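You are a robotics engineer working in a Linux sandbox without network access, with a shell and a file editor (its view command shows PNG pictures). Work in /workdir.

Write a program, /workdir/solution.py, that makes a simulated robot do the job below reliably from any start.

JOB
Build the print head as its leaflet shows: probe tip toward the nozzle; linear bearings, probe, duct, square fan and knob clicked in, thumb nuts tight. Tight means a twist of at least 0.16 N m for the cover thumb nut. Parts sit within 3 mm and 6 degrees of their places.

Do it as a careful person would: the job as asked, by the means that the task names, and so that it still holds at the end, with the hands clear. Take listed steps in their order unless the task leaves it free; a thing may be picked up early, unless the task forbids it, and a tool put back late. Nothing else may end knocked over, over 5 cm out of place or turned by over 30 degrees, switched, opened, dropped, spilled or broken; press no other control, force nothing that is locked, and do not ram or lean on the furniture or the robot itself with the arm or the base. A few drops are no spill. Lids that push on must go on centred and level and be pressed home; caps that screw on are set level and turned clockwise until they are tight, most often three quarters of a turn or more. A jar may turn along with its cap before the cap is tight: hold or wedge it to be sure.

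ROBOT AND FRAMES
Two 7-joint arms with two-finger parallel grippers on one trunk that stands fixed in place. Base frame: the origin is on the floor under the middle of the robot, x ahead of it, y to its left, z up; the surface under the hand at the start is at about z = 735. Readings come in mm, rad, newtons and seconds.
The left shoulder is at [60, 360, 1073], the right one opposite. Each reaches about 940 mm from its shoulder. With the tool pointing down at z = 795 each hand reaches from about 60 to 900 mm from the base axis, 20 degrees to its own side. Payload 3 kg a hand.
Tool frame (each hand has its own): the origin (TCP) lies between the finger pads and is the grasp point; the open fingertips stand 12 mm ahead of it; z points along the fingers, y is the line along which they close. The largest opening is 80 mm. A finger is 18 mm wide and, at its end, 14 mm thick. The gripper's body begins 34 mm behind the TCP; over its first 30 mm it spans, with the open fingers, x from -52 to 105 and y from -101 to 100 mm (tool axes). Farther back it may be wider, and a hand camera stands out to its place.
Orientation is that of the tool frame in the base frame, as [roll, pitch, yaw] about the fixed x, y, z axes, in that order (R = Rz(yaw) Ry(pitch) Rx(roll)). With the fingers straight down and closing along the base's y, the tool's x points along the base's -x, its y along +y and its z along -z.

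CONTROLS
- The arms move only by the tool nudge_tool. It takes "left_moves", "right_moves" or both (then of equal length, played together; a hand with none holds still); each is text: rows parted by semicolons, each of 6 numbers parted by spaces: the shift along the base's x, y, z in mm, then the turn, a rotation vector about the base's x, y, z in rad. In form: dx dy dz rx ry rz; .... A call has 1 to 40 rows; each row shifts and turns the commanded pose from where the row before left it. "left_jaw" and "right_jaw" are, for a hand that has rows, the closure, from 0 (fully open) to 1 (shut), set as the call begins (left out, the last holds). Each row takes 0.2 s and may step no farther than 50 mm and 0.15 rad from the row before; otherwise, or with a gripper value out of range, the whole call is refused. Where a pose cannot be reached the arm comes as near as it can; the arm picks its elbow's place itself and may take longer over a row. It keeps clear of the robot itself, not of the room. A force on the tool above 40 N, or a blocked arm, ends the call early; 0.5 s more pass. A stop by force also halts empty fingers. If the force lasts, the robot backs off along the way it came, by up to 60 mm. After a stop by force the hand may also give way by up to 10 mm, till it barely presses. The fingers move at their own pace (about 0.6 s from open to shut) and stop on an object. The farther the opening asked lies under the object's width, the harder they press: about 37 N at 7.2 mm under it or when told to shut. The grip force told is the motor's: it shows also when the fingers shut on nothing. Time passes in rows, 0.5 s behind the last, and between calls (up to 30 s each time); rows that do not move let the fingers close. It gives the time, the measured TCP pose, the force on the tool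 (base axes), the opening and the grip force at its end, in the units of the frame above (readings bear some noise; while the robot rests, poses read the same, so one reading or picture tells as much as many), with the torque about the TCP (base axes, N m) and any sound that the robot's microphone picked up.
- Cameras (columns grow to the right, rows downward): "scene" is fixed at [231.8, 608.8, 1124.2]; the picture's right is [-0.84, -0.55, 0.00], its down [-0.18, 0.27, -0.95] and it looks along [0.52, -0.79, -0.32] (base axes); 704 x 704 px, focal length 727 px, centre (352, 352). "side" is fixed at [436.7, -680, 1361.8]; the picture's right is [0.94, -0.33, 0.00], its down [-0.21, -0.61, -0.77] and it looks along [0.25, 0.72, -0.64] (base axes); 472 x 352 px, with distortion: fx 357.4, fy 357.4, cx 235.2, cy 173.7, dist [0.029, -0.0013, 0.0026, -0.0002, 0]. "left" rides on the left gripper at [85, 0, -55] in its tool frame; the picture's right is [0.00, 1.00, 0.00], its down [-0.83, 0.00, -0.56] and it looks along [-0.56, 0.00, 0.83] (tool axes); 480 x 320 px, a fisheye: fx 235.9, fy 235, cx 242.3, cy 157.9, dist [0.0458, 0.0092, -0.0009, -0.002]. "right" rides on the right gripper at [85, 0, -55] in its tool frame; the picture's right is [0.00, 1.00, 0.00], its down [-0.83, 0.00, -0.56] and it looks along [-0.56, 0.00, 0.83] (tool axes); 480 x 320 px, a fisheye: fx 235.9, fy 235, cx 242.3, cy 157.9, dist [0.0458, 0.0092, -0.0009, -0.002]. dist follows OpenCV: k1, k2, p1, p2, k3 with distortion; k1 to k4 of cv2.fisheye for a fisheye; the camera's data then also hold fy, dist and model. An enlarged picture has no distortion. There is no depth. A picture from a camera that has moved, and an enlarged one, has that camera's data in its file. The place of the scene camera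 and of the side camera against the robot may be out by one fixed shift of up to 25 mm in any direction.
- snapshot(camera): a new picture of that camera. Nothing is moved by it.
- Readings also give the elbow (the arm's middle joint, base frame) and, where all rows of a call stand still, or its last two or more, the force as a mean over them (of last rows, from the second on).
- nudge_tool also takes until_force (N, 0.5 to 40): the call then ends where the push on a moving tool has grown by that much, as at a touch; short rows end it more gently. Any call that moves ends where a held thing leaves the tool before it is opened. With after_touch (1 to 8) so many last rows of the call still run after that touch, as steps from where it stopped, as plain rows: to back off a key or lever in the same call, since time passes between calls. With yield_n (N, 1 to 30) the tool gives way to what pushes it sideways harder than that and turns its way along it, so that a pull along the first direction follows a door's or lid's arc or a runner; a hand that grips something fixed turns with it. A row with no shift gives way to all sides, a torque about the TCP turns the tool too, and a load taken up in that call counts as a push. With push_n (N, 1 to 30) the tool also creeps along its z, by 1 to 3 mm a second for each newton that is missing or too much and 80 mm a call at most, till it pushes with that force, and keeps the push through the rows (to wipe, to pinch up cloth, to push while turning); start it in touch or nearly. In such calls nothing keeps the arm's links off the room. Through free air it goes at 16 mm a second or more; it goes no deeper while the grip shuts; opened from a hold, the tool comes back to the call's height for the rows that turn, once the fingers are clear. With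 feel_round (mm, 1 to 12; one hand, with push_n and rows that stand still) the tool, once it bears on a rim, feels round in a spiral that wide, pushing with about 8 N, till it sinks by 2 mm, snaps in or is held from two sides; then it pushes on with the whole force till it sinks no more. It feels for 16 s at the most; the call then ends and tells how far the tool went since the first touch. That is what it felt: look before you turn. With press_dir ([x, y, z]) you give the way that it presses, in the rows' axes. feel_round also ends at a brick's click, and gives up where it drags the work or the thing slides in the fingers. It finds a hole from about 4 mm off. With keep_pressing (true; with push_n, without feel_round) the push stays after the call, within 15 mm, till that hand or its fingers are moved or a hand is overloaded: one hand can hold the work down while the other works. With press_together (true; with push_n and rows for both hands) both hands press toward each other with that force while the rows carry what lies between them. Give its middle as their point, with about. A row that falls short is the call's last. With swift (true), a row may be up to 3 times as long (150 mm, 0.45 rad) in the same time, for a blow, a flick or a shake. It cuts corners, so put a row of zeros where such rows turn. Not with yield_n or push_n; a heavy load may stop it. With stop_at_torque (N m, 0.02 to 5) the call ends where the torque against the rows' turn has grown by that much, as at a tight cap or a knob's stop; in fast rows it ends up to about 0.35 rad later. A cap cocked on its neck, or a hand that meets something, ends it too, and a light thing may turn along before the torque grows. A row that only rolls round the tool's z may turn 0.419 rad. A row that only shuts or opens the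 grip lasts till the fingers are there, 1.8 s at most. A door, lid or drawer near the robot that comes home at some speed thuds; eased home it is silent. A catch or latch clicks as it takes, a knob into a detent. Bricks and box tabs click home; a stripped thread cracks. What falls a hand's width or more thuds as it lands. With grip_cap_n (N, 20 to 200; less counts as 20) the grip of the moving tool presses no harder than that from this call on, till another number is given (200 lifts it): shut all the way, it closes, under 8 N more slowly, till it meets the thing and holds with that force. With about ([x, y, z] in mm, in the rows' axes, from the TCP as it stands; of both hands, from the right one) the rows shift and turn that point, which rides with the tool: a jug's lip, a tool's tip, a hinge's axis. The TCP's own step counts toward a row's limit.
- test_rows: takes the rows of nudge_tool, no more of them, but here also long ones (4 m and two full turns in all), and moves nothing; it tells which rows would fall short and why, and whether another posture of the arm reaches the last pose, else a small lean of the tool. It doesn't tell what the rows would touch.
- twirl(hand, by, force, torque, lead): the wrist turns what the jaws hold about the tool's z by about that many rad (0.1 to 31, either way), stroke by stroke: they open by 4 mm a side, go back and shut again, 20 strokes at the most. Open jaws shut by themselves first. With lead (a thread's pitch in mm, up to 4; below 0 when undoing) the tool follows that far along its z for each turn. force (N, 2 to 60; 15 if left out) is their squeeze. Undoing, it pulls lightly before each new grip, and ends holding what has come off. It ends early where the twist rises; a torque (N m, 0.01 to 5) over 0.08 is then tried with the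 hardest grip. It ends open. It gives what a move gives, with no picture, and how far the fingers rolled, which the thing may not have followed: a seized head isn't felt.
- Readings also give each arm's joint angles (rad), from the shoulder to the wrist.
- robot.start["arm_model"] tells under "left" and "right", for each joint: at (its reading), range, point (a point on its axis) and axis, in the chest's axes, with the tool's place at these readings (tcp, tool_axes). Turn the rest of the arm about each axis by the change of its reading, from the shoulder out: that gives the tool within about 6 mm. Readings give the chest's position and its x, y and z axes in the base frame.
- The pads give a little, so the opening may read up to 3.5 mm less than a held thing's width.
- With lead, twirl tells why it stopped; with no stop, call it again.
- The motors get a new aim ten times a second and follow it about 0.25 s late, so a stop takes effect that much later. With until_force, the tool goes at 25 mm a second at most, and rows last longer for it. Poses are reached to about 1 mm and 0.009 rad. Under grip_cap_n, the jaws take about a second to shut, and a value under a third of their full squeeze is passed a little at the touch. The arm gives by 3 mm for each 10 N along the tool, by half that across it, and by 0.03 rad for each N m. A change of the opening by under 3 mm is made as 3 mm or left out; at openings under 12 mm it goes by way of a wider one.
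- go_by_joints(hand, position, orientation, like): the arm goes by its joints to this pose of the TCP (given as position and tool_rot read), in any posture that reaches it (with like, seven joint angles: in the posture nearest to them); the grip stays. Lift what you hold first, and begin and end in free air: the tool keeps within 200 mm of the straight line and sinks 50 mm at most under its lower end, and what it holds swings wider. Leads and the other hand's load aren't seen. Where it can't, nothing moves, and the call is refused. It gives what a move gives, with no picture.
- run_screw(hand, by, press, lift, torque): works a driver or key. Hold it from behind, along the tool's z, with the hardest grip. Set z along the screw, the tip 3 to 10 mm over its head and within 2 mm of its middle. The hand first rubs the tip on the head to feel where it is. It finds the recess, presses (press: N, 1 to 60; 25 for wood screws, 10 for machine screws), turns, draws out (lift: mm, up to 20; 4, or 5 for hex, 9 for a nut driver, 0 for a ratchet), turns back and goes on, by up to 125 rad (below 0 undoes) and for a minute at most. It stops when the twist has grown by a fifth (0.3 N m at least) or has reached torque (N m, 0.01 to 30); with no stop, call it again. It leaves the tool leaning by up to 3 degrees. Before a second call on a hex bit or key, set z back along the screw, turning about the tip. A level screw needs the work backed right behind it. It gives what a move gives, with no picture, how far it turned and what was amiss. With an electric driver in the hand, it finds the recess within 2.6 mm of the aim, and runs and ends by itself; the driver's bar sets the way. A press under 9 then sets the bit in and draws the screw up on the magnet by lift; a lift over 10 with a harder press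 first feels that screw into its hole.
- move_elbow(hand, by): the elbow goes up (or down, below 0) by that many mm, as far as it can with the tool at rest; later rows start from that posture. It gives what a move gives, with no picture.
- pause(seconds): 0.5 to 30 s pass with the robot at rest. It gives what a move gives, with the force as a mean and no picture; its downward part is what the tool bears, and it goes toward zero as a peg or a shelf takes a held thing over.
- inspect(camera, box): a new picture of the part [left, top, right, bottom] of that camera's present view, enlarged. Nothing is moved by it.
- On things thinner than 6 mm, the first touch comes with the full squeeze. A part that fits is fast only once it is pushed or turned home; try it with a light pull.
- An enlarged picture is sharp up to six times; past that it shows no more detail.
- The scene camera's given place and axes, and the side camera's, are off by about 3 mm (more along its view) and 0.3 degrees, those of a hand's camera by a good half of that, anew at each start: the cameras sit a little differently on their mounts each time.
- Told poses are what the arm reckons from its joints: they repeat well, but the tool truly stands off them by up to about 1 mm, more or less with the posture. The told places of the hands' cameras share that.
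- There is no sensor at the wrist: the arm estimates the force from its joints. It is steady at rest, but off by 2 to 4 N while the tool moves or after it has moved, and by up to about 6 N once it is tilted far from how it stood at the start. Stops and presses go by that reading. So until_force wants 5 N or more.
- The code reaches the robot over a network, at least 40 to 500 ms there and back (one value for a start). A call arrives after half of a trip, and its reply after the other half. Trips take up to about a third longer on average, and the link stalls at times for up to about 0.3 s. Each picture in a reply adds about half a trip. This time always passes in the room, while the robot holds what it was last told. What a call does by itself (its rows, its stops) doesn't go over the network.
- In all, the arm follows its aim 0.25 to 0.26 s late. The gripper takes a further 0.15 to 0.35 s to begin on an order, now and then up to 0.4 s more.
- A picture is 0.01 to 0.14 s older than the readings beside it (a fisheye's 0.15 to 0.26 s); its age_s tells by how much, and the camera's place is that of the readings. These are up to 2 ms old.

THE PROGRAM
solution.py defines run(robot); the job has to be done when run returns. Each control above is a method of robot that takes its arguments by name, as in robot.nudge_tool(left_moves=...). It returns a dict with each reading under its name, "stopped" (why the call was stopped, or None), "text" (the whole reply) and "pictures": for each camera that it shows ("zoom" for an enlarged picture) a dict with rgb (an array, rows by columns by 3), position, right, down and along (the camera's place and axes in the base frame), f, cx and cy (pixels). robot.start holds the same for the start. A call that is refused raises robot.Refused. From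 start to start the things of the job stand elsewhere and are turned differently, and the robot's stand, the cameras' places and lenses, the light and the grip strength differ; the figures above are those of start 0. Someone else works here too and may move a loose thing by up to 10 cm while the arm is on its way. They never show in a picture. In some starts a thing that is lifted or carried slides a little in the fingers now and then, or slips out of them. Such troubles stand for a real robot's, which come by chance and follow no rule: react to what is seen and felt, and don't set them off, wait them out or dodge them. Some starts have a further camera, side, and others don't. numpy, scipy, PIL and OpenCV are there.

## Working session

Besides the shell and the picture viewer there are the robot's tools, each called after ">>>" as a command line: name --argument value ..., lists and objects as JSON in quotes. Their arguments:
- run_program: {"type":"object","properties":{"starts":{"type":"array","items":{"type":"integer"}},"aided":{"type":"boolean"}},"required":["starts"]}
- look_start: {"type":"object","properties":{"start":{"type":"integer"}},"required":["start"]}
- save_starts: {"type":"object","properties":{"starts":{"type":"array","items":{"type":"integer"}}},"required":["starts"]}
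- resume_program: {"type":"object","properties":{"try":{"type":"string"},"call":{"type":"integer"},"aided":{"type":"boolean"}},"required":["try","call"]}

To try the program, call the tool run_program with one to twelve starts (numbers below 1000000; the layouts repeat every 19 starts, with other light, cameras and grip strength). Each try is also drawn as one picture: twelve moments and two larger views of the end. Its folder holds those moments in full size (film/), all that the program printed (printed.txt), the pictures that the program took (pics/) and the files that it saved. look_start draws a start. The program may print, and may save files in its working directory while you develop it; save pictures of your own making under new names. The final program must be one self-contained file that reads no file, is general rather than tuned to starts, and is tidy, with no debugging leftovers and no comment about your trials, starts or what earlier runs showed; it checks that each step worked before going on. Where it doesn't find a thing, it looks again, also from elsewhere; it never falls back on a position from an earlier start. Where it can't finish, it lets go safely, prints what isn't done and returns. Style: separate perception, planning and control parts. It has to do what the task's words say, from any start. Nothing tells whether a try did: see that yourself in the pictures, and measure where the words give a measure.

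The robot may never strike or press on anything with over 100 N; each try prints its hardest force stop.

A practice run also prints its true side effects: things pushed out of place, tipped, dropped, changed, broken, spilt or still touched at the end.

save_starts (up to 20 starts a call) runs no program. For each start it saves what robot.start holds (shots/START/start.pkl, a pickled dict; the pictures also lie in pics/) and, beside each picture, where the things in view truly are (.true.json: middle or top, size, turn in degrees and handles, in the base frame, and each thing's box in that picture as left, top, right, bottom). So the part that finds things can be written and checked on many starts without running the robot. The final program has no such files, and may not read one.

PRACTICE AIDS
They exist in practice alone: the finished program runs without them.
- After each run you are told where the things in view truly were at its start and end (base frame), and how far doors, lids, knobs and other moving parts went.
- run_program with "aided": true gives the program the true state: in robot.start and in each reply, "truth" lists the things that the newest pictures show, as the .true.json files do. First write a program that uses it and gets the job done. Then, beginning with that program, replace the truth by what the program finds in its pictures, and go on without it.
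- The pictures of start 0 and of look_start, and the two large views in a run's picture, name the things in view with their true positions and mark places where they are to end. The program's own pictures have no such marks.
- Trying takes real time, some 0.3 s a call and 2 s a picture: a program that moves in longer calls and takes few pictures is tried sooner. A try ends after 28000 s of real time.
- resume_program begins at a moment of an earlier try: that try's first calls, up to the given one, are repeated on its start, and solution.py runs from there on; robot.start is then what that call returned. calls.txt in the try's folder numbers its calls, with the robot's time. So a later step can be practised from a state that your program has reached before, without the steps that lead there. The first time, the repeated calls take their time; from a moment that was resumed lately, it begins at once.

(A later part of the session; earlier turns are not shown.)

```bash
cd /workdir; cat src/10_geometry.py src/20_kit.py
```

```text
"""Builds the spare print head as its leaflet shows.

The file has five parts: geometry, the kit's shapes and seats, perception, planning and control.
Lengths are in mm, angles in rad, forces in N. A pose is a 4 x 4 matrix.
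"""
import itertools
from contextlib import suppress
from dataclasses import dataclass, field, replace
from functools import cached_property, lru_cache

import cv2
import numpy as np
from scipy.spatial import ConvexHull, Delaunay, cKDTree
from scipy.spatial.transform import Rotation

# =====================================================================================
# Geometry
# =====================================================================================

UP = np.array([0.0, 0.0, 1.0])


def pose(position=(0, 0, 0), turn=(0, 0, 0)):
    """A pose from a position and a rotation vector or matrix."""
    turn = np.asarray(turn, float)
    T = np.eye(4)
    T[:3, :3] = turn if turn.ndim == 2 else cv2.Rodrigues(turn)[0]
    T[:3, 3] = position
    return T


def level_pose(x=0.0, y=0.0, z=0.0, yaw=0.0):
    return pose((x, y, z), (0, 0, yaw))


def shifted(T, shift):
    return pose(shift) @ T


def turned_about(point, turn):
    return pose(point, turn) @ pose(-point)


def inverse(T):
    return pose(-T[:3, :3].T @ T[:3, 3], T[:3, :3].T)


def apply(T, points):
    return np.asarray(points, float) @ T[:3, :3].T + T[:3, 3]


def yaw_of(T):
    return np.arctan2(T[1, 0], T[0, 0])


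def tilt_of(T):
    return np.arccos(np.clip(T[2, 2], -1, 1))


def turn_between(A, B):
    """The rotation vector, in the outer frame, that turns pose A into pose B."""
    return Rotation.from_matrix(B[:3, :3] @ A[:3, :3].T).as_rotvec()


def gap_between(A, B):
    return np.linalg.norm(B[:3, 3] - A[:3, 3])


def angle_between(A, B):
    return np.linalg.norm(turn_between(A, B))


def blend(A, B, share):
    return pose((A + share * (B - A))[:3, 3], share * turn_between(A, B)) @ pose(turn=A[:3, :3])


def wrap(angle, period=2 * np.pi):
    return (angle + period / 2) % period - period / 2


def unit(v):
    return v / (np.linalg.norm(v, axis=-1, keepdims=True) + 1e-12)


def circle(radius, x=0.0, y=0.0, sides=32):
    a = np.arange(sides) * 2 * np.pi / sides
    radius *= 2 / (1 + np.cos(np.pi / sides))
    return np.c_[x + radius * np.cos(a), y + radius * np.sin(a)]


def rectangle(width, depth, x=0.0, y=0.0, corner=0.0, steps=5):
    """A rectangle's outline; its corners are rounded, or with steps=1 cut off."""
    points = []
    for k, (sx, sy) in enumerate(((1, 1), (-1, 1), (-1, -1), (1, -1))):
        for a in (k + np.linspace(0, 1, steps + 1 if corner else 1)) * np.pi / 2:
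            points.append((x + sx * (width / 2 - corner) + corner * np.cos(a),
                           y + sy * (depth / 2 - corner) + corner * np.sin(a)))
    return np.array(points)


def lay(outline, level, axis=2):
    """Lays a flat outline into the plane at `level` across the given axis."""
    return np.insert(np.asarray(outline, float), axis, level, axis=1)


def prism(outline, low, high, axis=2):
    return np.r_[lay(outline, low, axis), lay(outline, high, axis)]


def mark(outline, level, axis=2, facing=1):
    """A closed line drawn on a flat face, such as the rim of a hole."""
    line = lay(outline, level, axis)
    return line, np.tile(np.eye(3)[axis] * facing, (len(line), 1))


def band(outline, level, axis):
    """A closed line drawn round a rod."""
    line = lay(outline, level, axis)
    return line, unit(line + np.roll(line, -1, 0) - 2 * line.mean(0))


class Shape:
    """A rigid thing made of coloured convex solids, with lines marked on its faces.

    A metal rod has an `axis`, along which the light streaks on it.
    """

    CREASE = np.cos(np.radians(35))

    def __init__(self, solids, marks=(), spacing=0.8, axis=None):
        self.solids, self.axis = solids, axis
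        self.palette = sorted({colour for _, colour in solids})
        self.corners = np.concatenate([points for points, _ in solids])
        self.low, self.high = self.corners.min(0), self.corners.max(0)
        self.middle = (self.low + self.high) / 2
        self.radius = np.linalg.norm(self.corners - self.middle, axis=1).max()
        hulls = [ConvexHull(points) for points, _ in solids]
        self.planes = [np.unique(hull.equations.round(7), axis=0) for hull in hulls]
        self.balls = [(h.points.mean(0), np.linalg.norm(h.points - h.points.mean(0), axis=1).max()) for h in hulls]
        self._sample_edges(hulls, marks, spacing)
        self._sample_faces(hulls, [colour for _, colour in solids], 2.5 * spacing)

    def _sample_edges(self, hulls, marks, spacing):
        segments = [(line, np.roll(line, -1, 0), normals, normals) for line, normals in marks]
        for hull in hulls:
            normals = hull.equations[:, :3]
            face, corner = np.nonzero(hull.neighbors > np.arange(len(normals))[:, None])
            other = hull.neighbors[face, corner]
            bent = np.sum(normals[face] * normals[other], 1) < 0.9999
            face, corner, other = face[bent], corner[bent], other[bent]
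            ends = [hull.points[hull.simplices[face, (corner + k) % 3]] for k in (1, 2)]
            segments.append((*ends, normals[face], normals[other]))
        a, b, one, two = (np.concatenate(column) for column in zip(*segments))
        length = np.linalg.norm(b - a, axis=1)
        count = np.maximum(1, (length / spacing + 0.37).astype(int))
        k = np.repeat(np.arange(len(a)), count)
        share = (np.arange(len(k)) - np.repeat(np.cumsum(count) - count, count) + 0.5) / count[k]
        points = a[k] + (b - a)[k] * share[:, None]
        bare = ~(self.contains(points + 0.2 * one[k] - 0.1 * two[k]) | self.contains(points + 0.2 * two[k] - 0.1 * one[k]))
        k = k[bare]
        self.edge_points, self.edge_tangents = points[bare], unit(b - a)[k]
        self.edge_normals = one[k], two[k]
        agreement = np.sum(one[k] * two[k], 1)
        self.edge_drawn = (agreement < self.CREASE) | (agreement > 0.99999)

    def _sample_faces(self, hulls, colours, spacing):
        triangles = np.concatenate([hull.points[hull.simplices] for hull in hulls])
        normals = np.concatenate([hull.equations[:, :3] for hull in hulls])
        colours = np.repeat(colours, [len(hull.simplices) for hull in hulls])
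        sides = triangles[:, 1:] - triangles[:, :1]
        area = np.cumsum(np.linalg.norm(np.cross(sides[:, 0], sides[:, 1]), axis=1) / 2)
        k = np.searchsorted(area, np.arange(spacing ** 2 / 2, area[-1], spacing ** 2))
        shares = np.outer(np.arange(1, len(k) + 1), (0.7548777, 0.5698403)) % 1
        shares = np.where(shares.sum(1, keepdims=True) > 1, 1 - shares, shares)
        points = triangles[k, 0] + np.einsum('ni,nij->nj', shares, sides[k])
        bare = ~self.contains(points + 0.1 * normals[k])
        self.face_points, self.face_normals, self.face_colours = points[bare], normals[k][bare], colours[k][bare]
        self.metal_share = np.mean(self.face_colours == 'metal')

    def clearance(self, points):
        """About how far each point is from the shape; below 0 inside it."""
        return np.min([(points @ planes[:, :3].T + planes[:, 3]).max(1) for planes in self.planes], axis=0)

    def contains(self, points):
        return self.clearance(points) < 0

    def hides(self, points, eye, margin=-0.08):
        """Which points the shape, grown by `margin`, hides from the eye."""
        hidden = np.zeros(len(points), bool)
        rays = unit(eye - points)
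        for planes, (centre, radius) in zip(self.planes, self.balls):
            offset = centre - points
            ahead = np.einsum('ij,ij->i', offset, rays)
            reach = radius + 2 * max(margin, 0)
            near = ~hidden & (ahead > -reach) & (np.einsum('ij,ij->i', offset, offset) - ahead ** 2 < reach ** 2)
            if near.any():
                rate = rays[near] @ planes[:, :3].T + 1e-12
                cut = (margin - planes[:, 3] - points[near] @ planes[:, :3].T) / rate
                hidden[near] = np.where(rate < 0, cut, 0).max(1) < np.where(rate > 0, cut, 1e9).min(1)
        return hidden

    def visible_edges(self, eye, most=None):
        """Points on the edges that show from the eye, and the edges' directions."""
        rays = unit(eye - self.edge_points)
        one, two = (np.einsum('ij,ij->i', normals, rays) for normals in self.edge_normals)
        k = np.flatnonzero(((one > 0) != (two > 0)) | (self.edge_drawn & (np.minimum(one, two) > 0.1)))
        k = thin_out(k, most)
        k = k[~self.hides(self.edge_points[k], eye)]
        return self.edge_points[k], self.edge_tangents[k]

    def visible_faces(self, eye, most=None):
        """Points on the faces that show from the eye, by colour."""
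        facing = np.einsum('ij,ij->i', self.face_normals, unit(eye - self.face_points)) > 0.3
        faces = {colour: thin_out(self.face_points[facing & (self.face_colours == colour)], most) for colour in self.palette}
        return {colour: points[~self.hides(points, eye)] for colour, points in faces.items()}


def joined(things):
    """One shape made of (shape, pose) pairs."""
    return Shape([(apply(T, points), colour) for shape, T in things for points, colour in shape.solids], spacing=1.5)


def thin_out(items, most):
    return items if most is None or len(items) <= most else items[np.linspace(0, len(items) - 1, most).astype(int)]


# =====================================================================================
# The kit and the hand: shapes, seats and grips
# =====================================================================================
# Each part's frame has its origin in the plane on which the part lies, with z up.


def post(radius, low, high, x=0.0, y=0.0, sides=24):
    return prism(circle(radius, x, y, sides), low, high)


def peg(radius, low, high, x=0.0, y=0.0, chamfer=0.6):
    return np.r_[post(radius, low, high - chamfer, x, y, 20), lay(circle(radius - chamfer, x, y, 20), high)]


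def block(width, depth, low, high, x=0.0, y=0.0, corner=0.0, steps=5):
    return prism(rectangle(width, depth, x, y, corner, steps), low, high)


def rim(radius, level, x=0.0, y=0.0):
    """A circle on a face that looks up or, at level 0, on the underside."""
    return mark(circle(radius, x, y, 20 if radius < 4 else 40), level, facing=1 if level else -1)


def wall_pair(gap, length, top, x, y, axis):
    """Two facing walls along the given axis, with a lead-in at the top."""
    across, along = (x, y) if axis == 1 else (y, x)
    section = ((0, 5.9), (2.7, 5.9), (2.7, top), (1.2, top), (0, top - 1.5))
    return [prism([(across + side * (gap / 2 + u), z) for u, z in section], along - length / 2, along + length / 2, axis)
            for side in (-1, 1)]


def pocket(width, depth, top, x, y):
    return wall_pair(width, depth + 5.4, top, x, y, 1) + wall_pair(depth, width + 0.01, top, x, y, 0)


def square_of(half, x=0.0, y=0.0):
    return [(x + a * half, y + b * half) for a in (-1, 1) for b in (-1, 1)]


def carriage_shape():
    teal = [block(128, 152, 0, 5.9, corner=7.1)]
    teal += pocket(24.6, 15.6, 11.9, -38, 63) + pocket(24.6, 15.6, 11.9, 22, 63) + pocket(43.2, 43.2, 14.9, -8, 22)
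    teal += pocket(23, 27, 33, -16, -20) + [block(23, 27, 5.9, 29.9, -16, -20)]
    teal += wall_pair(12.6, 17.2, 21.9, -51, -36, 1) + [block(12.6, 17.2, 5.9, 13.8, -51, -36)]
    teal += [peg(2, 5.9, 17.4, 14.5, -10.4), peg(2, 5.9, 17.4, 55, -48), peg(2.9, 5.9, 14.2, 21, -66)]
    for x, y in square_of(16, -16, -20):
        teal += [post(2.7, 5.9, 46.5, x, y, 16), peg(1.5, 46.5, 51.5, x, y)]
    teal += [post(5, 5.9, 29.5, x, 22) for x in (-50, 34)]
    studs = [peg(2.4, 29.5, 63.9, x, 22) for x in (-50, 34)]
    return Shape([(s, 'teal') for s in teal] + [(s, 'metal') for s in studs], spacing=1.2)


def probe_shape():
    outline, end = circle(6, 0, 6), circle(5, 0, 6)
    return Shape([(np.r_[prism(outline, -14, 21, 1), lay(end, 22, 1)], 'metal'),
                  (np.r_[prism(outline, -21, -14, 1), lay(end, -22, 1)], 'orange')], [band(outline, -14, 1)], axis=(0, 1, 0))


def bearing_shape():
    outline = circle(7.5, 0, 7.5)
    marks = [band(outline, x, 0) for x in (-8.8, -7.7, 7.7, 8.8)]
    marks += [mark(circle(6.3, 0, 7.5), 12 * side, 0, side) for side in (-1, 1)]
    return Shape([(np.r_[prism(outline, -11.4, 11.4, 0), prism(circle(6.9, 0, 7.5), -12, 12, 0)], 'metal')], marks, axis=(1, 0, 0))


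def duct_shape():
    spout = np.r_[lay(rectangle(16, 15, 0, 7.5), -10.99, 0), lay(rectangle(10.2, 10.4, 2, 17.8), -26.9, 0)]
    return Shape([(block(22, 16, 0, 15, corner=1.5, steps=3), 'purple'), (spout, 'purple')], [rim(4, 15)])


def blower_shape():
    lugs = ((21, -18), (-19.5, 19.6))
    solids = [post(23, 0, 14.7, sides=48), block(19.8, 26.6, 0, 14.8, -13, -13.7)] + [post(5, 0, 14.7, *p) for p in lugs]
    return Shape([(s, 'black') for s in solids], [rim(14.9, 14.7), rim(7, 14.7)] + [rim(3.2, z, *p) for p in lugs for z in (0, 14.7)])


def hot_end_shape():
    metal = [block(21.9, 1.6, 0, 15.9, 0, y) for y in np.linspace(-12.2, 12.2, 8)]
    metal += [block(14, 25, 1.5, 14.5), prism(circle(2, 0, 8, 12), -20, -13, 1)]
    nozzle = np.r_[prism(circle(3, 0, 8, 12), -35, -31, 1), [[0, -39, 8]]]
    return Shape([(s, 'metal') for s in metal] + [(block(19.6, 11.9, 1.2, 14.8, 0, -26, 1.5, 3), 'blue'), (nozzle, 'metal')])


def motor_shape():
    solids = [(block(41.8, 41.8, 0, 6, corner=3, steps=1), 'metal'), (block(41.7, 41.7, 6, 18, corner=5, steps=1), 'black'),
              (block(41.8, 41.8, 18, 23.9, corner=3, steps=1), 'metal'), (post(10.7, 23.9, 25.8, sides=32), 'metal'),
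              (peg(2.5, 25.8, 57), 'metal')]
    sides = rectangle(41.9, 41.9, corner=4, steps=1)
    return Shape(solids, [rim(1.55, 23.9, *p) for p in square_of(15.5)] + [band(sides, z, 2) for z in (6, 18)])


def body_shape():
    solids = [(block(100, 38, 0, 6.5, corner=5.2), 'orange'), (peg(2.4, 6.5, 16.8, -17), 'metal'),
              (post(1.79, 16.7, 17, -17), 'plain')]
    solids += [(post(6, 6.5, 17.6, x), 'orange') for x in (-42, 42)]
    return Shape(solids, [rim(12.3, 6.5), rim(12.3, 0)] + [rim(2.8, z, x) for x in (-42, 42) for z in (0, 17.6)])


def ring_shape(radius, height, chamfer, colour, rims):
    solid = np.r_[post(radius, chamfer, height - chamfer, sides=32), post(radius - chamfer, 0, height, sides=32)]
    return Shape([(solid, colour)], [rim(r, z) for r in rims for z in (0, height)], spacing=0.6)


def cover_shape():
    holes = ((4.05, 0), (3.7, -42), (3.7, 42))
    return Shape([(block(100, 32, 0, 7, corner=5.2), 'white')], [rim(r, z, x) for r, x in holes for z in (0, 7)])


def nut_shape():
    return Shape([(post(10.7, 4.6, 12.9, sides=48), 'red'), (post(7, 0, 4.6), 'red')], [rim(4.55, 13), rim(2.8, 13), rim(2.8, 0)], 0.6)


def knob_shape():
    cap = np.r_[post(8, 7.2, 9.2, sides=32), lay(circle(7.2), 10)]
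    return Shape([(post(11.8, 0.3, 7.2, sides=48), 'yellow'), (cap, 'yellow')], [rim(2.7, 0)], 0.6)


def fan_shape():
    return Shape([(block(41, 41, 0, 10, corner=3.1), 'black')], [rim(17.9, 10), rim(6, 10)] + [rim(2.5, 10, *p) for p in square_of(16)])


@lru_cache(maxsize=None)
def hand_shape(opening):
    """The gripper in its tool frame: fingers, palm, the box on its back and the wrist."""
    solids = []
    for side in (-1, 1):
        def section(width, inner, outer, z):
            return lay(rectangle(width, outer - inner, 0, side * (opening + inner + outer) / 2), z)
        solids += [np.r_[section(12, 0, 14.5, 12), section(18, 0, 14.5, 9), section(18, 0, 15, -6)],
                   np.r_[section(18, 6, 15, -6), section(21, 11, 26.5, -23), section(21, 11, 26.5, -35)]]
    solids.append(np.concatenate([lay(rectangle(x, y), z) for x, y, z in
                                  ((34, 194, -34), (42, 206, -42), (64, 206, -95), (44, 206, -126))]))
    solids += [block(26, 36, -86, -44, -40), post(65, -260, -100, sides=12)]
    return Shape([(s, 'white') for s in solids], spacing=20)


def pads_shape(opening):
    """The two faces of each finger pad that the hand's camera sees, in the tool frame."""
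    faces = []
    for side in (-1, 1):
        faces += [block(0.02, 9.4, -5.15, 9.7, 9, side * (opening + 9.4) / 2), block(18, 8.1, -5.15, -5.13, 0, side * (opening + 8.1) / 2)]
    return Shape([(s, 'black') for s in faces], spacing=0.6)


@dataclass(frozen=True)
class Grip:
    """A way to hold a part, in the part's frame."""
    x: float
    y: float
    closing: float      # the direction along which the fingers close
    width: float
    tips: float         # the fingertips' height over the part's base
    cost: float = 0.0


@dataclass(eq=False)
class Kind:
    """One kind of part."""
    name: str
    shape: Shape
    cue: str            # the colour by which it is first spotted
    turns: int          # how many turned poses look and fit alike; 0 for a round part
    grips: list
    reversible: bool = False    # whether it is the same upside down

    def yaws(self, step):
        return np.arange(0, 2 * np.pi / self.turns, step) if self.turns else [0.0]

    @cached_property
    def twins(self):
        """The turns that change nothing."""
        return [level_pose(yaw=yaw) for yaw in np.linspace(0, 2 * np.pi, self.turns or 36, endpoint=False)]

    def tumbles(self, step):
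        """Turns that cover all the ways in which the part may lie after a fall."""
        tilts = np.linspace(0, np.pi, 2 * round(np.pi / 2 / step) + 1)
        spread = [(tilt, step / max(np.sin(tilt), 0.01)) for tilt in tilts]
        if self.shape.axis:
            across = np.cross(UP, self.shape.axis)
            return [level_pose(yaw=yaw) @ pose(turn=(tilt - np.pi / 2) * across) for tilt, wide in spread for yaw in self.yaws(wide)]
        return [level_pose(yaw=swing) @ pose(turn=(tilt, 0, 0)) @ level_pose(yaw=yaw)
                for tilt, wide in spread for swing in np.arange(0, 2 * np.pi, wide) for yaw in self.yaws(step)]

    def tilt(self, up):
        """How far the part is from lying as it should, with this direction of its own upward."""
        if self.shape.axis:
            return np.arcsin(min(abs(up @ self.shape.axis), 1))
        return np.arccos(np.clip(abs(up[2]) if self.reversible else up[2], -1, 1))

    def righted(self, T):
        """Of the poses that look like T, the most upright one."""
        axis, turns = (self.shape.axis, 72) if self.shape.axis else ((0, 1, 0), 1 + self.reversible)
        return min((T @ turned_about(self.shape.middle, np.multiply(axis, 2 * np.pi * k / turns)) for k in range(turns)), key=tilt_of)

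    def like(self, T, other):
        """Of the poses that look like T, the one that is turned least from the other."""
        yaw = yaw_of(inverse(T) @ other)
        return T @ level_pose(yaw=yaw - wrap(yaw, 2 * np.pi / self.turns) if self.turns else yaw)


@dataclass(eq=False)
class Seat:
    """Where a part belongs, in the carriage's frame."""
    kind: Kind
    place: tuple
    entry: float        # how far over its seat the part is clear of what it goes on or in
    fixing: str = 'rests'
    slide: float = 0.0  # the last stretch, which it has to go without being held
    centres: bool = True    # whether it leads the part to its middle

    @property
    def pose(self):
        return pose(self.place)


TABLE_Z = 735.0
ALONG_X, ALONG_Y = 0.0, np.pi / 2
LOW = 1.8       # the least height at which the fingertips keep off the table
HAND_CAMERA = Shape([(block(40, 32, -88, -48, 91), 'black')], spacing=20)

CARRIAGE = Kind('carriage', carriage_shape(), 'teal', 1, [Grip(-16, -20, ALONG_X, 28.4, 23), Grip(-16, -20, ALONG_Y, 32.4, 23)])
PROBE = Kind('probe', probe_shape(), 'orange', 1,
             [Grip(0, -19.3, ALONG_X, 12, LOW), Grip(0, 0, ALONG_Y, 44, LOW, 1), Grip(0, 0, ALONG_X, 12, LOW), Grip(0, 19.3, ALONG_X, 12, LOW, 1)])
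BEARING = Kind('bearing', bearing_shape(), 'metal', 2, [Grip(0, 0, ALONG_X, 24, 7.5), Grip(0, 0, ALONG_Y, 15, LOW, 1)])
DUCT = Kind('duct', duct_shape(), 'purple', 1, [Grip(-8, 1.5, ALONG_X, 38, 4), Grip(0, 0, ALONG_Y, 16, 5, 0.5)])
BLOWER = Kind('blower', blower_shape(), 'black', 1, [Grip(-15, -1.2, ALONG_Y, 51.6, 8.5), Grip(0, 0, ALONG_X, 46, 3, 1)])
HOT_END = Kind('hot end', hot_end_shape(), 'blue', 1, [Grip(0, 0, ALONG_X, 22, 6.5), Grip(0, -13, ALONG_Y, 52, 3, 6)], True)
MOTOR = Kind('motor', motor_shape(), 'metal', 4, [Grip(0, 0, ALONG_Y, 5, 39), Grip(0, 0, ALONG_X, 42, 14, 1)])
BODY = Kind('extruder body', body_shape(), 'orange', 1, [Grip(24, 0, ALONG_Y, 38, LOW), Grip(-30, 0, ALONG_Y, 38, LOW, 6)])
IDLER = Kind('idler wheel', ring_shape(8, 10, 0.5, 'metal', (6.15, 4.7, 3.25)), 'metal', 0, [Grip(0, 0, ALONG_Y, 16, LOW)], True)
GEAR = Kind('drive gear', ring_shape(7, 14, 0.3, 'yellow', (3.3,)), 'yellow', 0, [Grip(0, 0, ALONG_Y, 14, 6)])
COVER = Kind('cover', cover_shape(), 'white', 2, [Grip(-8, 0, ALONG_Y, 32, LOW), Grip(30, 0, ALONG_Y, 32, LOW, 6)], True)
NUT = Kind('thumb nut', nut_shape(), 'red', 0, [Grip(0, 0, ALONG_Y, 22, 2.5)])
KNOB = Kind('knob', knob_shape(), 'yellow', 0, [Grip(0, 0, ALONG_Y, 24, LOW)])
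FAN = Kind('square fan', fan_shape(), 'black', 4, [Grip(0, 0, ALONG_X, 41, LOW)])
KINDS = (PROBE, BEARING, DUCT, BLOWER, HOT_END, MOTOR, BODY, IDLER, GEAR, COVER, NUT, KNOB, FAN)

# The leaflet's steps, in its order.
SEATS = (Seat(PROBE, (-51, -36, 13.9), 8, 'clicks', slide=2, centres=False),
         Seat(BEARING, (-38, 63, 5.9), 6, 'clicks'),
         Seat(BEARING, (22, 63, 5.9), 6, 'clicks'),
         Seat(DUCT, (21, -66, 5.9), 8.3, 'clicks'),
         Seat(BLOWER, (34, -30, 5.9), 11.5, slide=7.5),
         Seat(HOT_END, (-16, -20, 29.9), 3.1),
         Seat(MOTOR, (-8, 22, 5.9), 9),
         Seat(BODY, (-8, 22, 29.9), 34),
         Seat(IDLER, (-25, 22, 36.4), 10.5),
         Seat(GEAR, (-8, 22, 31.8), 31),
         Seat(COVER, (-8, 22, 47.5), 16.5),
         Seat(NUT, (-50, 22, 54.5), 9.5, 'screws'),
         Seat(NUT, (34, 22, 54.5), 9.5, 'screws'),
         Seat(KNOB, (-8, 22, 56), 7, 'clicks'),
         Seat(FAN, (-16, -20, 46.5), 5, 'clicks'))
```

```bash
cd /workdir; cat src/60_build.py
```

```text
CLEAR_HEIGHT = 78.0     # over the table, at which a part passes over all of the carriage
CLICK_FORCE = 32.0
TIGHT_TWIST = 0.16      # N m
THREAD = 6.08 * 2 * np.pi       # how far a nut has to be turned at least
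FREE_RUN = 5.5 * 2 * np.pi      # and how far it surely runs free
NUT_OPENING = 32.0
POKES = [(0.0, 0.0), (0.0, 0.0), *circle(1.1, sides=4), *circle(1.7, sides=8)[1::2]]


@dataclass
class Load:
    """The part in the hand."""
    part: Sighting
    hold: Hold
    gripped: np.ndarray     # its pose in the tool's frame as it was gripped, or after it last slid
    held: np.ndarray        # and as it was last seen
    slid: bool = False


class Builder(Scout):
    """Takes the parts, puts them on the carriage and checks each."""

    def __init__(self, robot):
        super().__init__(robot)
        self.load = None
        self.lost = None            # a part that has fallen, and about where
        self.delivered = False      # whether the present step's part has been let go at its seat
        self.turned = 0.0           # how far it has been screwed on
        self.doubts = []

    def prepare(self):
        for side in self.arms:
            self.persist(self.calibrate, side)
        self.persist(self.survey)

    def build(self):
        self.prepare()
        for seat in self.bench.open_seats():
            self.planner = Planner(self.planner.reaches, self.bench)
            self.delivered, self.turned = False, 0.0
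            for arm in self.arms.values():
                arm.sounds.clear()
            self.persist(self.mount, seat, tries=14)
            self.bench.seated.append(seat)

    def persist(self, step, *arguments, tries=3):
        for left in reversed(range(tries)):
            try:
                return step(*arguments)
            except (Trouble, self.robot.Refused) as trouble:
                if not left:
                    raise Trouble(trouble) from None
                print(f'Trying again: {trouble}')
                with suppress(Trouble, self.robot.Refused):
                    self.recover()
                    if isinstance(trouble, FellShort):
                        self.planner.missed.append((trouble.side, trouble.goal))
                        self.park(self.arm, None)
                    if isinstance(trouble, CarriageLost):
                        self.find_carriage()

    def recover(self):
        """Lifts the hand clear, and notes where its part has fallen if that has slipped out."""
        arm = self.arm
        if self.load and not arm.is_holding:
            self.load, self.lost = None, Sighting(self.load.part.kind, arm.tool @ self.load.held)
        if not self.load:
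            arm.release(min(arm.opening + 6, FULL_OPENING))
        with suppress(FellShort):
            arm.rise(TABLE_Z + 120 - arm.aim[2, 3])

    def finish(self):
        """Lays down what is still held and clears the hands away."""
        for step in (self.recover, self.lay_aside) if self.load else ():
            with suppress(Trouble, self.robot.Refused):
                step()
        for arm in sorted(self.arms.values(), key=lambda arm: arm is not self.arm):
            with suppress(Trouble):
                self.persist(self.park, arm)

    # ----- taking, carrying and laying down

    def take(self, part, carry):
        self.use(carry.side)
        arm, kind, grip = self.arm, part.kind, carry.hold.grip
        to_tool = carry.take.twin @ carry.hold.tool
        self.travel(self.planner.overlook(arm.side, arm.mount, part.pose @ to_tool, part.middle), FULL_OPENING)
        high = arm.look(part.middle, kind.shape.radius + 18)
        T = sight(high, kind, part.cue_spot).pose
        self.follow(part, T, presence(high, kind.shape, T))

        # Should this not work out, the part is to be looked at again and held another way.
        part.views = 1
        self.planner.failed.append((carry.side, carry.hold))
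        tool = part.pose @ to_tool
        hover = shifted(tool, (TABLE_Z + kind.shape.high[2] + 20 - tool[2, 3]) * UP)
        arm.go(shifted(hover, max(10, TABLE_Z + 85 - hover[2, 3]) * UP), step=15, opening=grip.width + TAKE_PLAYS[0])
        if arm.lower(hover, 12, 5):
            raise Trouble(f'something is in the way over the {kind.name}')
        arm.trim(0.8)
        low = arm.look(part.middle, kind.shape.radius + 8)
        T = fit_closely(high, low, kind, part.pose)
        self.follow(part, T, presence(low, kind.shape, T))

        tool = part.pose @ to_tool
        if carry.take.play != TAKE_PLAYS[0]:
            arm.open(grip.width + carry.take.play)
        arm.lower(tool, 10)
        if arm.tool[2, 3] > tool[2, 3] + 3.5:
            raise Trouble(f'the fingers met something at the {kind.name}')
        arm.open(0)
        if abs(arm.opening - (grip.width - 0.9)) > 2.2:
            raise Trouble(f'the fingers did not close on the {kind.name} as they should')
        miss = (inverse(arm.tool) @ tool)[:3, 3]
        held = shifted(inverse(carry.hold.tool), miss * (1, 0, 1))
        self.load = Load(part, carry.hold, held, held)
        if part in self.bench.loose:
            self.bench.loose.remove(part)
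        arm.rise(20)

    def follow(self, part, T, merit):
        """Takes a fresh pose for a part. If the part has gone or moved much, it has to be planned for anew."""
        T, before = part.kind.like(T, part.pose), part.pose
        if merit > LIKELY - 0.07:
            part.pose = T
            if gap_between(T, before) < 6 and angle_between(T, before) < 0.15:
                return
        elif part.kind is not CARRIAGE:
            self.bench.loose.remove(part)
            self.arm.rise(TABLE_Z + 100 - self.arm.aim[2, 3])
            self.arm.open(FULL_OPENING)
            self.seek(part.kind, part.middle)
        if part.kind is CARRIAGE:
            self.find_carriage()
        raise Trouble(f'the {part.kind.name} is not where it was seen')

    def carry_to(self, goal):
        load = self.load
        self.travel(goal, load=apply(load.held, load.part.kind.shape.corners), but=load.part)
        self.check_load()

    def check_load(self):
        """Looks how the part sits in the fingers."""
        arm, load = self.arm, self.load
        kind = load.part.kind
        if not arm.is_holding:
            raise Trouble(f'the {kind.name} slipped out of the fingers')
        if kind is not CARRIAGE:
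            view = arm.look(apply(arm.tool @ load.held, kind.shape.middle), kind.shape.radius + 9)
            load.held, _ = fit_held(view, kind, load.hold.grip, arm.tool, load.gripped)
            if gap_between(load.held, load.gripped) > 1.5:
                load.gripped, load.slid = load.held, True

    def lay_down(self, target, stance):
        arm, load = self.arm, self.load
        self.carry_to(shifted(target @ stance.twin @ inverse(load.held), 25 * UP))
        tool = target @ stance.twin @ inverse(load.held)
        arm.go(shifted(tool, 22 * UP))
        arm.lower(shifted(tool, -4 * UP), 8, 2)
        if arm.tool[2, 3] > tool[2, 3] + 6:
            self.bench.clutter = np.r_[self.bench.clutter, target[None, :3, 3]]
            raise Trouble(f'there is no room to lay the {load.part.kind.name} down')
        arm.release(load.hold.grip.width + stance.play)
        self.load = None
        if load.part.kind is CARRIAGE:
            self.bench.carriage = target
        else:
            self.bench.loose.append(Sighting(load.part.kind, target, 1.0, views=2))
        arm.rise(load.part.kind.shape.high[2] + 20)

    def lay_aside(self):
        """Lays the held part on a free place."""
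        _, target, carry = self.planner.relay(self.load.part, {(self.arm.side, self.load.hold): Stance(np.eye(4), 0, 0)})
        if carry:
            self.lay_down(target, carry.put)
        else:
            self.lay_down(self.load.part.kind.like(self.load.part.pose, self.arm.tool @ self.load.held), Stance(np.eye(4), PUT_PLAY, 0))

    def shift(self, part, target, carry):
        """Moves a thing to another place on the table."""
        if carry is None:
            raise Trouble(f'there is no way to move the {part.kind.name}')
        self.take(part, carry)
        self.lay_down(target, carry.put)

    def rescue(self, part):
        """Takes a part that lies tilted or cramped as best it can, and lays it on a free place."""
        way = self.planner.rescue(part)
        if way is None:
            raise Trouble(f'the fingers cannot get at the {part.kind.name}')
        self.use(way.side)
        self.planner.rescued.append(way.take)
        self.bench.loose = [other for other in self.bench.loose if other is not part]
        arm, self.lost = self.arm, part
        self.travel(shifted(way.take, (TABLE_Z + 115 - way.take[2, 3]) * UP), way.opening)
        arm.trim(0.5)
        arm.lower(way.take, 8, 3)
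        arm.open(0)
        if not arm.is_holding:
            raise Trouble(f'the fingers missed the {part.kind.name}')
        arm.rise(25, 3)
        for put in (way.put, way.take):
            try:
                self.travel(shifted(put, 25 * UP), load=apply(way.held, part.kind.shape.corners))
                break
            except FellShort:
                self.planner.missed.append((arm.side, put))
            finally:
                self.lost = Sighting(part.kind, arm.tool @ way.held)
        arm.lower(shifted(put, -min(12, lowest_of_hand(put) - TABLE_Z) * UP), 7, 2)
        arm.release(way.opening + 10)
        with suppress(FellShort):
            arm.go(drawn_back(arm.aim), step=10)
        arm.rise(max(TABLE_Z + 125 - arm.aim[2, 3], 30))
        arm.go(tool_pose(arm.aim[:3, 3], arm.heading))

    def retrieve(self, seat):
        """Finds the part that has fallen, and sees that it lies properly on the table unless it is in its seat."""
        for _ in range(3):
            at_seat = gap_between(self.lost.pose, self.bench.carriage @ seat.pose) < 10
            part = self.find_carriage() if self.lost.kind is CARRIAGE else self.hunt(self.lost, at_seat)
            if part is None:
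                break
            if part.kind is seat.kind and self.seat_error(part, seat) < (1.8 if self.delivered else seat.entry - 1):
                self.lost, self.delivered = None, True
                return
            if tilt_of(part.pose) < 0.1 + 2 / part.kind.shape.radius and part.pose[2, 3] < TABLE_Z + 3:
                self.bench.loose.append(Sighting(part.kind, level_pose(*part.pose[:2, 3], TABLE_Z, yaw_of(part.pose)), 1.0, views=2))
                break
            self.rescue(part)
        else:
            raise Trouble(f'the {self.lost.kind.name} does not lie upright yet')
        self.lost, self.delivered = None, False

    def bring_near(self):
        """Brings the carriage to where both arms reach all of it."""
        target = self.planner.handy_pose()
        if target is None:
            return
        for part in self.planner.in_the_way(target):
            keep_off = apply(target, outer_points(CARRIAGE.shape))
            self.shift(part, *self.planner.relay(part, self.planner.takes(part), keep_off=keep_off)[1:])
        carriage = Sighting(CARRIAGE, self.bench.carriage)
        self.shift(carriage, target, self.planner.carry_to_table(carriage, target))

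    # ----- mounting

    def mount(self, seat):
        if self.lost:
            self.retrieve(seat)
        if not self.delivered:
            if self.load and self.load.part.kind is not seat.kind:
                self.lay_aside()
            if not self.load:
                self.fetch(seat)
            self.insert(seat)
        self.fasten(seat)

    def fetch(self, seat):
        """Takes up the part for a seat, by way of a free place if no one hold serves at both ends."""
        planner = self.planner
        if not self.bench.seated and planner.stretch(self.bench.carriage[:3, 3]) > 0.2:
            self.bring_near()
        part = self.locate(seat.kind)
        carry = planner.carry_to_seat(part, seat)
        if carry is None or carry.cost > 4:
            cost, target, first_leg = planner.relay(part, planner.takes(part), seat)
            if min(cost, carry.cost if carry else np.inf) > 5 + 20 * len(planner.rescued):
                seen = self.sight_again(part)
                self.follow(part, seen.pose, seen.score)
                self.rescue(part)
                raise Trouble(f'the {seat.kind.name} lay too cramped to be held properly')
            if carry is None or cost + 1.5 < carry.cost:
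                self.shift(part, target, first_leg)
                part = self.bench.loose[-1]
                carry = planner.carry_to_seat(part, seat)
        if carry is None:
            raise Trouble(f'no arm can bring the {seat.kind.name} to its seat')
        self.take(part, carry)

    def view_seat(self, seat, radius):
        """A picture of the carriage round a seat, past the held part."""
        arm = self.arm
        middle = (apply(self.bench.carriage, seat.place) + seat.entry * UP + arm.tool[:3, 3]) / 2
        return arm.look(middle, radius, self.bench.landmark()[1] + [(seat.kind.shape, arm.tool @ self.load.held)])

    def follow_carriage(self, views, reach=8.0):
        """Fits the carriage anew, within `reach` of where it was."""
        poses = [self.bench.carriage @ level_pose(yaw=yaw) for yaw in np.linspace(-reach, reach, 7) / 130]
        shape = self.bench.landmark()[0]
        T = fit_flat(views, shape, search(views, shape, poses, shift_grid(reach, 1), 0.8)[0])
        if score(views[-1], shape, T) < 0.5:
            raise CarriageLost('the carriage is not where it was')
        self.bench.carriage = T

    def insert(self, seat):
        """Lowers the held part into its seat, feeling round if it will not go in, and lets go."""
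        arm, load = self.arm, self.load
        stance = self.planner.puts(load.part, seat).get((arm.side, load.hold))
        if stance is None:
            self.lay_aside()
            raise Trouble(f'the {seat.kind.name} has to be held another way')

        def tool_at(height, offset=(0, 0)):
            return self.bench.carriage @ shifted(seat.pose, (*offset, height)) @ stance.twin @ inverse(load.held)

        self.carry_to(tool_at(max(seat.entry + 35, CLEAR_HEIGHT - seat.place[2])))
        views = [self.view_seat(seat, 75)]
        self.follow_carriage(views)
        for offset in POKES:
            free_depth = seat.entry - self.planner.lowest_free(tool_at, np.arange(seat.slide, seat.entry + 1, 0.5), arm.opening)
            if free_depth < 2.5 or (load.slid and len(self.planner.failed) < 4):
                break
            arm.go(tool_at(seat.entry + 5), step=20)
            self.follow_carriage(views + [self.view_seat(seat, 60)], 2.0)
            self.check_load()
            views = []
            arm.sounds.clear()
            arm.settle(tool_at(seat.entry + 2.5, offset))
            arm.lower(tool_at(seat.slide or -6, offset), 12)
            depth = (tool_at(seat.entry) - arm.tool)[2, 3]
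            if depth > min(3, 0.55 * free_depth) or self.heard_click or not arm.is_holding:
                if seat.fixing == 'clicks' and not seat.slide and not self.heard_click and arm.is_holding:
                    arm.lower(shifted(arm.aim, -20 * UP), CLICK_FORCE, 1)
                arm.release(load.hold.grip.width + PUT_PLAY)
                self.load, self.delivered, self.turned = None, True, 0.0
                return
            arm.rise(5)
        arm.rise(TABLE_Z + 120 - arm.aim[2, 3])
        self.lay_aside()
        if load.slid and len(self.planner.failed) < 2:
            raise Trouble(f'the {seat.kind.name} slid in the fingers')
        self.lost = self.bench.loose.pop()
        raise Trouble(f'the {seat.kind.name} did not go in as it was held')

    @property
    def heard_click(self):
        return any('snap' in sound or 'click' in sound for sound in self.arm.sounds)

    def fasten(self, seat):
        """Checks a part that has been let go at its seat, and presses or screws it home."""
        tight = seat.fixing == 'screws' and self.screw(seat)
        for presses in range(3):
            view = self.view_seated(seat)
            if not seat.centres and not self.heard_click and self.centre(seat, view):
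                view = self.view_seated(seat)
            height = self.seat_error(fit_seated([view], seat.kind, self.bench.carriage @ seat.pose), seat)
            clicked = seat.fixing == 'clicks' and self.heard_click
            if height < (3 if clicked else 1.8) and (seat.fixing != 'clicks' or clicked or presses == 2):
                break
            if seat.fixing == 'screws' and height < seat.entry + 2:
                raise Trouble(f'the {seat.kind.name} stands {height:.1f} mm over its seat')
            if presses == 2 or height > seat.entry + 2:
                self.lost = Sighting(seat.kind, self.bench.carriage @ seat.pose)
                raise Trouble(f'the {seat.kind.name} is not in its seat')
            self.press(seat)
        if seat.fixing == 'clicks' and not clicked:
            self.doubts.append(f'the {seat.kind.name} is in place, but no click was heard')
        if seat.fixing == 'screws' and not tight:
            self.doubts.append(f'a {seat.kind.name} is down, but its twist was not felt to reach {TIGHT_TWIST} N m')

    def view_seated(self, seat):
        """A picture of a part in its seat, with the hand drawn back."""
        arm, bench = self.arm, self.bench
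        arm.rise(TABLE_Z + max(CLEAR_HEIGHT + 12, seat.place[2] + seat.entry + 55) - arm.aim[2, 3])
        arm.open(FULL_OPENING)
        view = arm.look(apply(bench.carriage, seat.place), 70, bench.landmark()[1] + [(seat.kind.shape, bench.carriage @ seat.pose)])
        self.follow_carriage([view])
        view.blockers[1:] = bench.built()
        return view

    def centre(self, seat, view):
        """Draws a rod along its cradle if it does not lie in the middle. Tells whether it did."""
        arm, target = self.arm, self.bench.carriage @ seat.pose
        offset = offset_along(view, seat.kind.shape, target)
        hold = self.planner.hold_in_seat(arm.side, seat) if abs(offset) > 1.6 else None
        if hold is None:
            return False
        outward = np.sign(hold.grip.y)
        before, after = (target @ pose((0, outward * max(0, outward * shift), seat.slide)) @ hold.tool for shift in (offset, -offset))
        opening = hold.grip.width + PUT_PLAY + (0 if outward else 2 * abs(offset))
        arm.go(shifted(before, (arm.aim - before)[2, 3] * UP), shifted(before, 45 * UP), opening=opening, step=20)
        if not arm.lower(before, 10, 3):
            arm.open(0)
            arm.go(after, step=1)
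            arm.release(opening)
        return True

    def seat_error(self, part, seat):
        """How far a part stands over a seat; infinite if it is not in line with it."""
        target = self.bench.carriage @ seat.pose
        error = inverse(target) @ part.kind.like(part.pose, target)
        in_line = part.score > LIKELY - 0.07 and np.hypot(*error[:2, 3]) < 2.6 and abs(yaw_of(error)) < 0.09 and tilt_of(error) < 0.15
        return error[2, 3] if in_line else np.inf

    def press(self, seat):
        """Presses on the middle of a part with shut fingers."""
        arm, target = self.arm, self.bench.carriage @ seat.pose
        points = apply(target, outer_points(seat.kind.shape))
        top = np.append(target[:2, 3], round_about(points, target[:3, 3], 9)[:, 2].max(initial=0))
        goal, cost = self.planner.upright_at(arm.side, top, arm.heading, np.r_[self.bench.obstacles(), points])
        if cost == np.inf:
            raise Trouble(f'there is no room to press the {seat.kind.name} home')
        arm.go(shifted(goal, (arm.aim - goal)[2, 3] * UP), shifted(goal, (seat.entry + 4) * UP), opening=0, step=20)
        arm.lower(shifted(goal, -15 * UP), CLICK_FORCE if seat.fixing == 'clicks' else 10, 1)

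    # ----- screwing

    def screw(self, seat):
        """Runs a nut down and tightens it, until the carriage begins to turn along. Tells whether it felt tight."""
        arm, point = self.arm, self.over_nut(seat)
        first, last = self.planner.stroke(arm.side, point, NUT_OPENING)
        if first - last < 1.2:
            raise Trouble('there is no room to turn the thumb nut')
        arm.open(NUT_OPENING)
        upright = tool_pose(point, np.clip(arm.heading, last, first))
        arm.go(shifted(upright, max(0.0, (arm.aim - upright)[2, 3]) * UP))
        arm.lower(upright, 12, 4)
        readings, drags = [], 0
        while self.turned < 2 * FREE_RUN and drags < 3:
            if arm.heading < last + 0.5 or (arm.tool - arm.aim)[2, 3] < 4:
                self.bear_on_nut(seat, first, point)
            readings.append(self.turn_nut(min(max(FREE_RUN - self.turned, 0.25), arm.heading - last - 0.2)))
            dragged = self.carriage_turn(seat) > 0.04
            running_free = np.median(readings[:-4] or readings)
            stiff = np.mean(readings[-4:]) - running_free > TIGHT_TWIST
            if (dragged and self.turned > FREE_RUN) or (stiff and self.turned > THREAD):
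                twist = np.mean([self.turn_nut(0.035) for _ in range(5)]) - running_free
                drags += self.carriage_turn(seat) > 0.04
                if twist > TIGHT_TWIST:
                    break
        else:
            twist = 0.0
        arm.roll(self.over_nut(seat), arm.heading, NUT_OPENING)
        return twist > TIGHT_TWIST

    def over_nut(self, seat):
        return apply(self.bench.carriage, seat.place) + 18.5 * UP

    def bear_on_nut(self, seat, heading, home):
        """Grips a nut afresh, draws it back to `home` and bears down on it, which keeps the carriage from turning along."""
        arm, point = self.arm, self.over_nut(seat)
        arm.roll(point, arm.heading, NUT_OPENING)
        arm.roll(point, heading)
        arm.open(0)
        if abs(arm.opening - NUT.grips[0].width) > 2.5:
            self.lost, self.delivered = Sighting(NUT, self.bench.carriage @ seat.pose), False
            raise Trouble('the fingers did not close on the thumb nut')
        arm.roll(home - np.clip(0.28 * arm.squeeze, 6, 8.5) * UP, heading)

    def turn_nut(self, angle):
        """Turns the nut on; gives the reading of the twist."""
        self.arm.roll(self.arm.aim[:3, 3], self.arm.heading - angle)
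        self.turned += angle
        return self.arm.twist

    def carriage_turn(self, seat):
        """How far the carriage has turned along with a nut since the last look."""
        bench, pivot = self.bench, apply(self.bench.carriage, seat.place)
        view = self.arm.look(pivot - 30 * UP, 90, [(NUT.shape, bench.carriage @ seat.pose)])
        before, shape = bench.carriage, bench.head().shape
        T = fit_swivelled(view, shape, before, pivot)
        if score(view, shape, T) < LIKELY:
            self.turned = max(self.turned, FREE_RUN)
            raise CarriageLost('the carriage has turned away')
        bench.carriage = T
        return wrap(yaw_of(before) - yaw_of(T))


def run(robot):
    builder = Builder(robot)
    try:
        builder.build()
    except Trouble as trouble:
        print(f'Gave up: {trouble}')
    builder.finish()
    missing = [seat.kind.name for seat in builder.bench.open_seats()]
    print('Not mounted: ' + ', '.join(missing) if missing else 'The print head is built.')
    for doubt in builder.doubts:
        print(f'In doubt: {doubt}')
```

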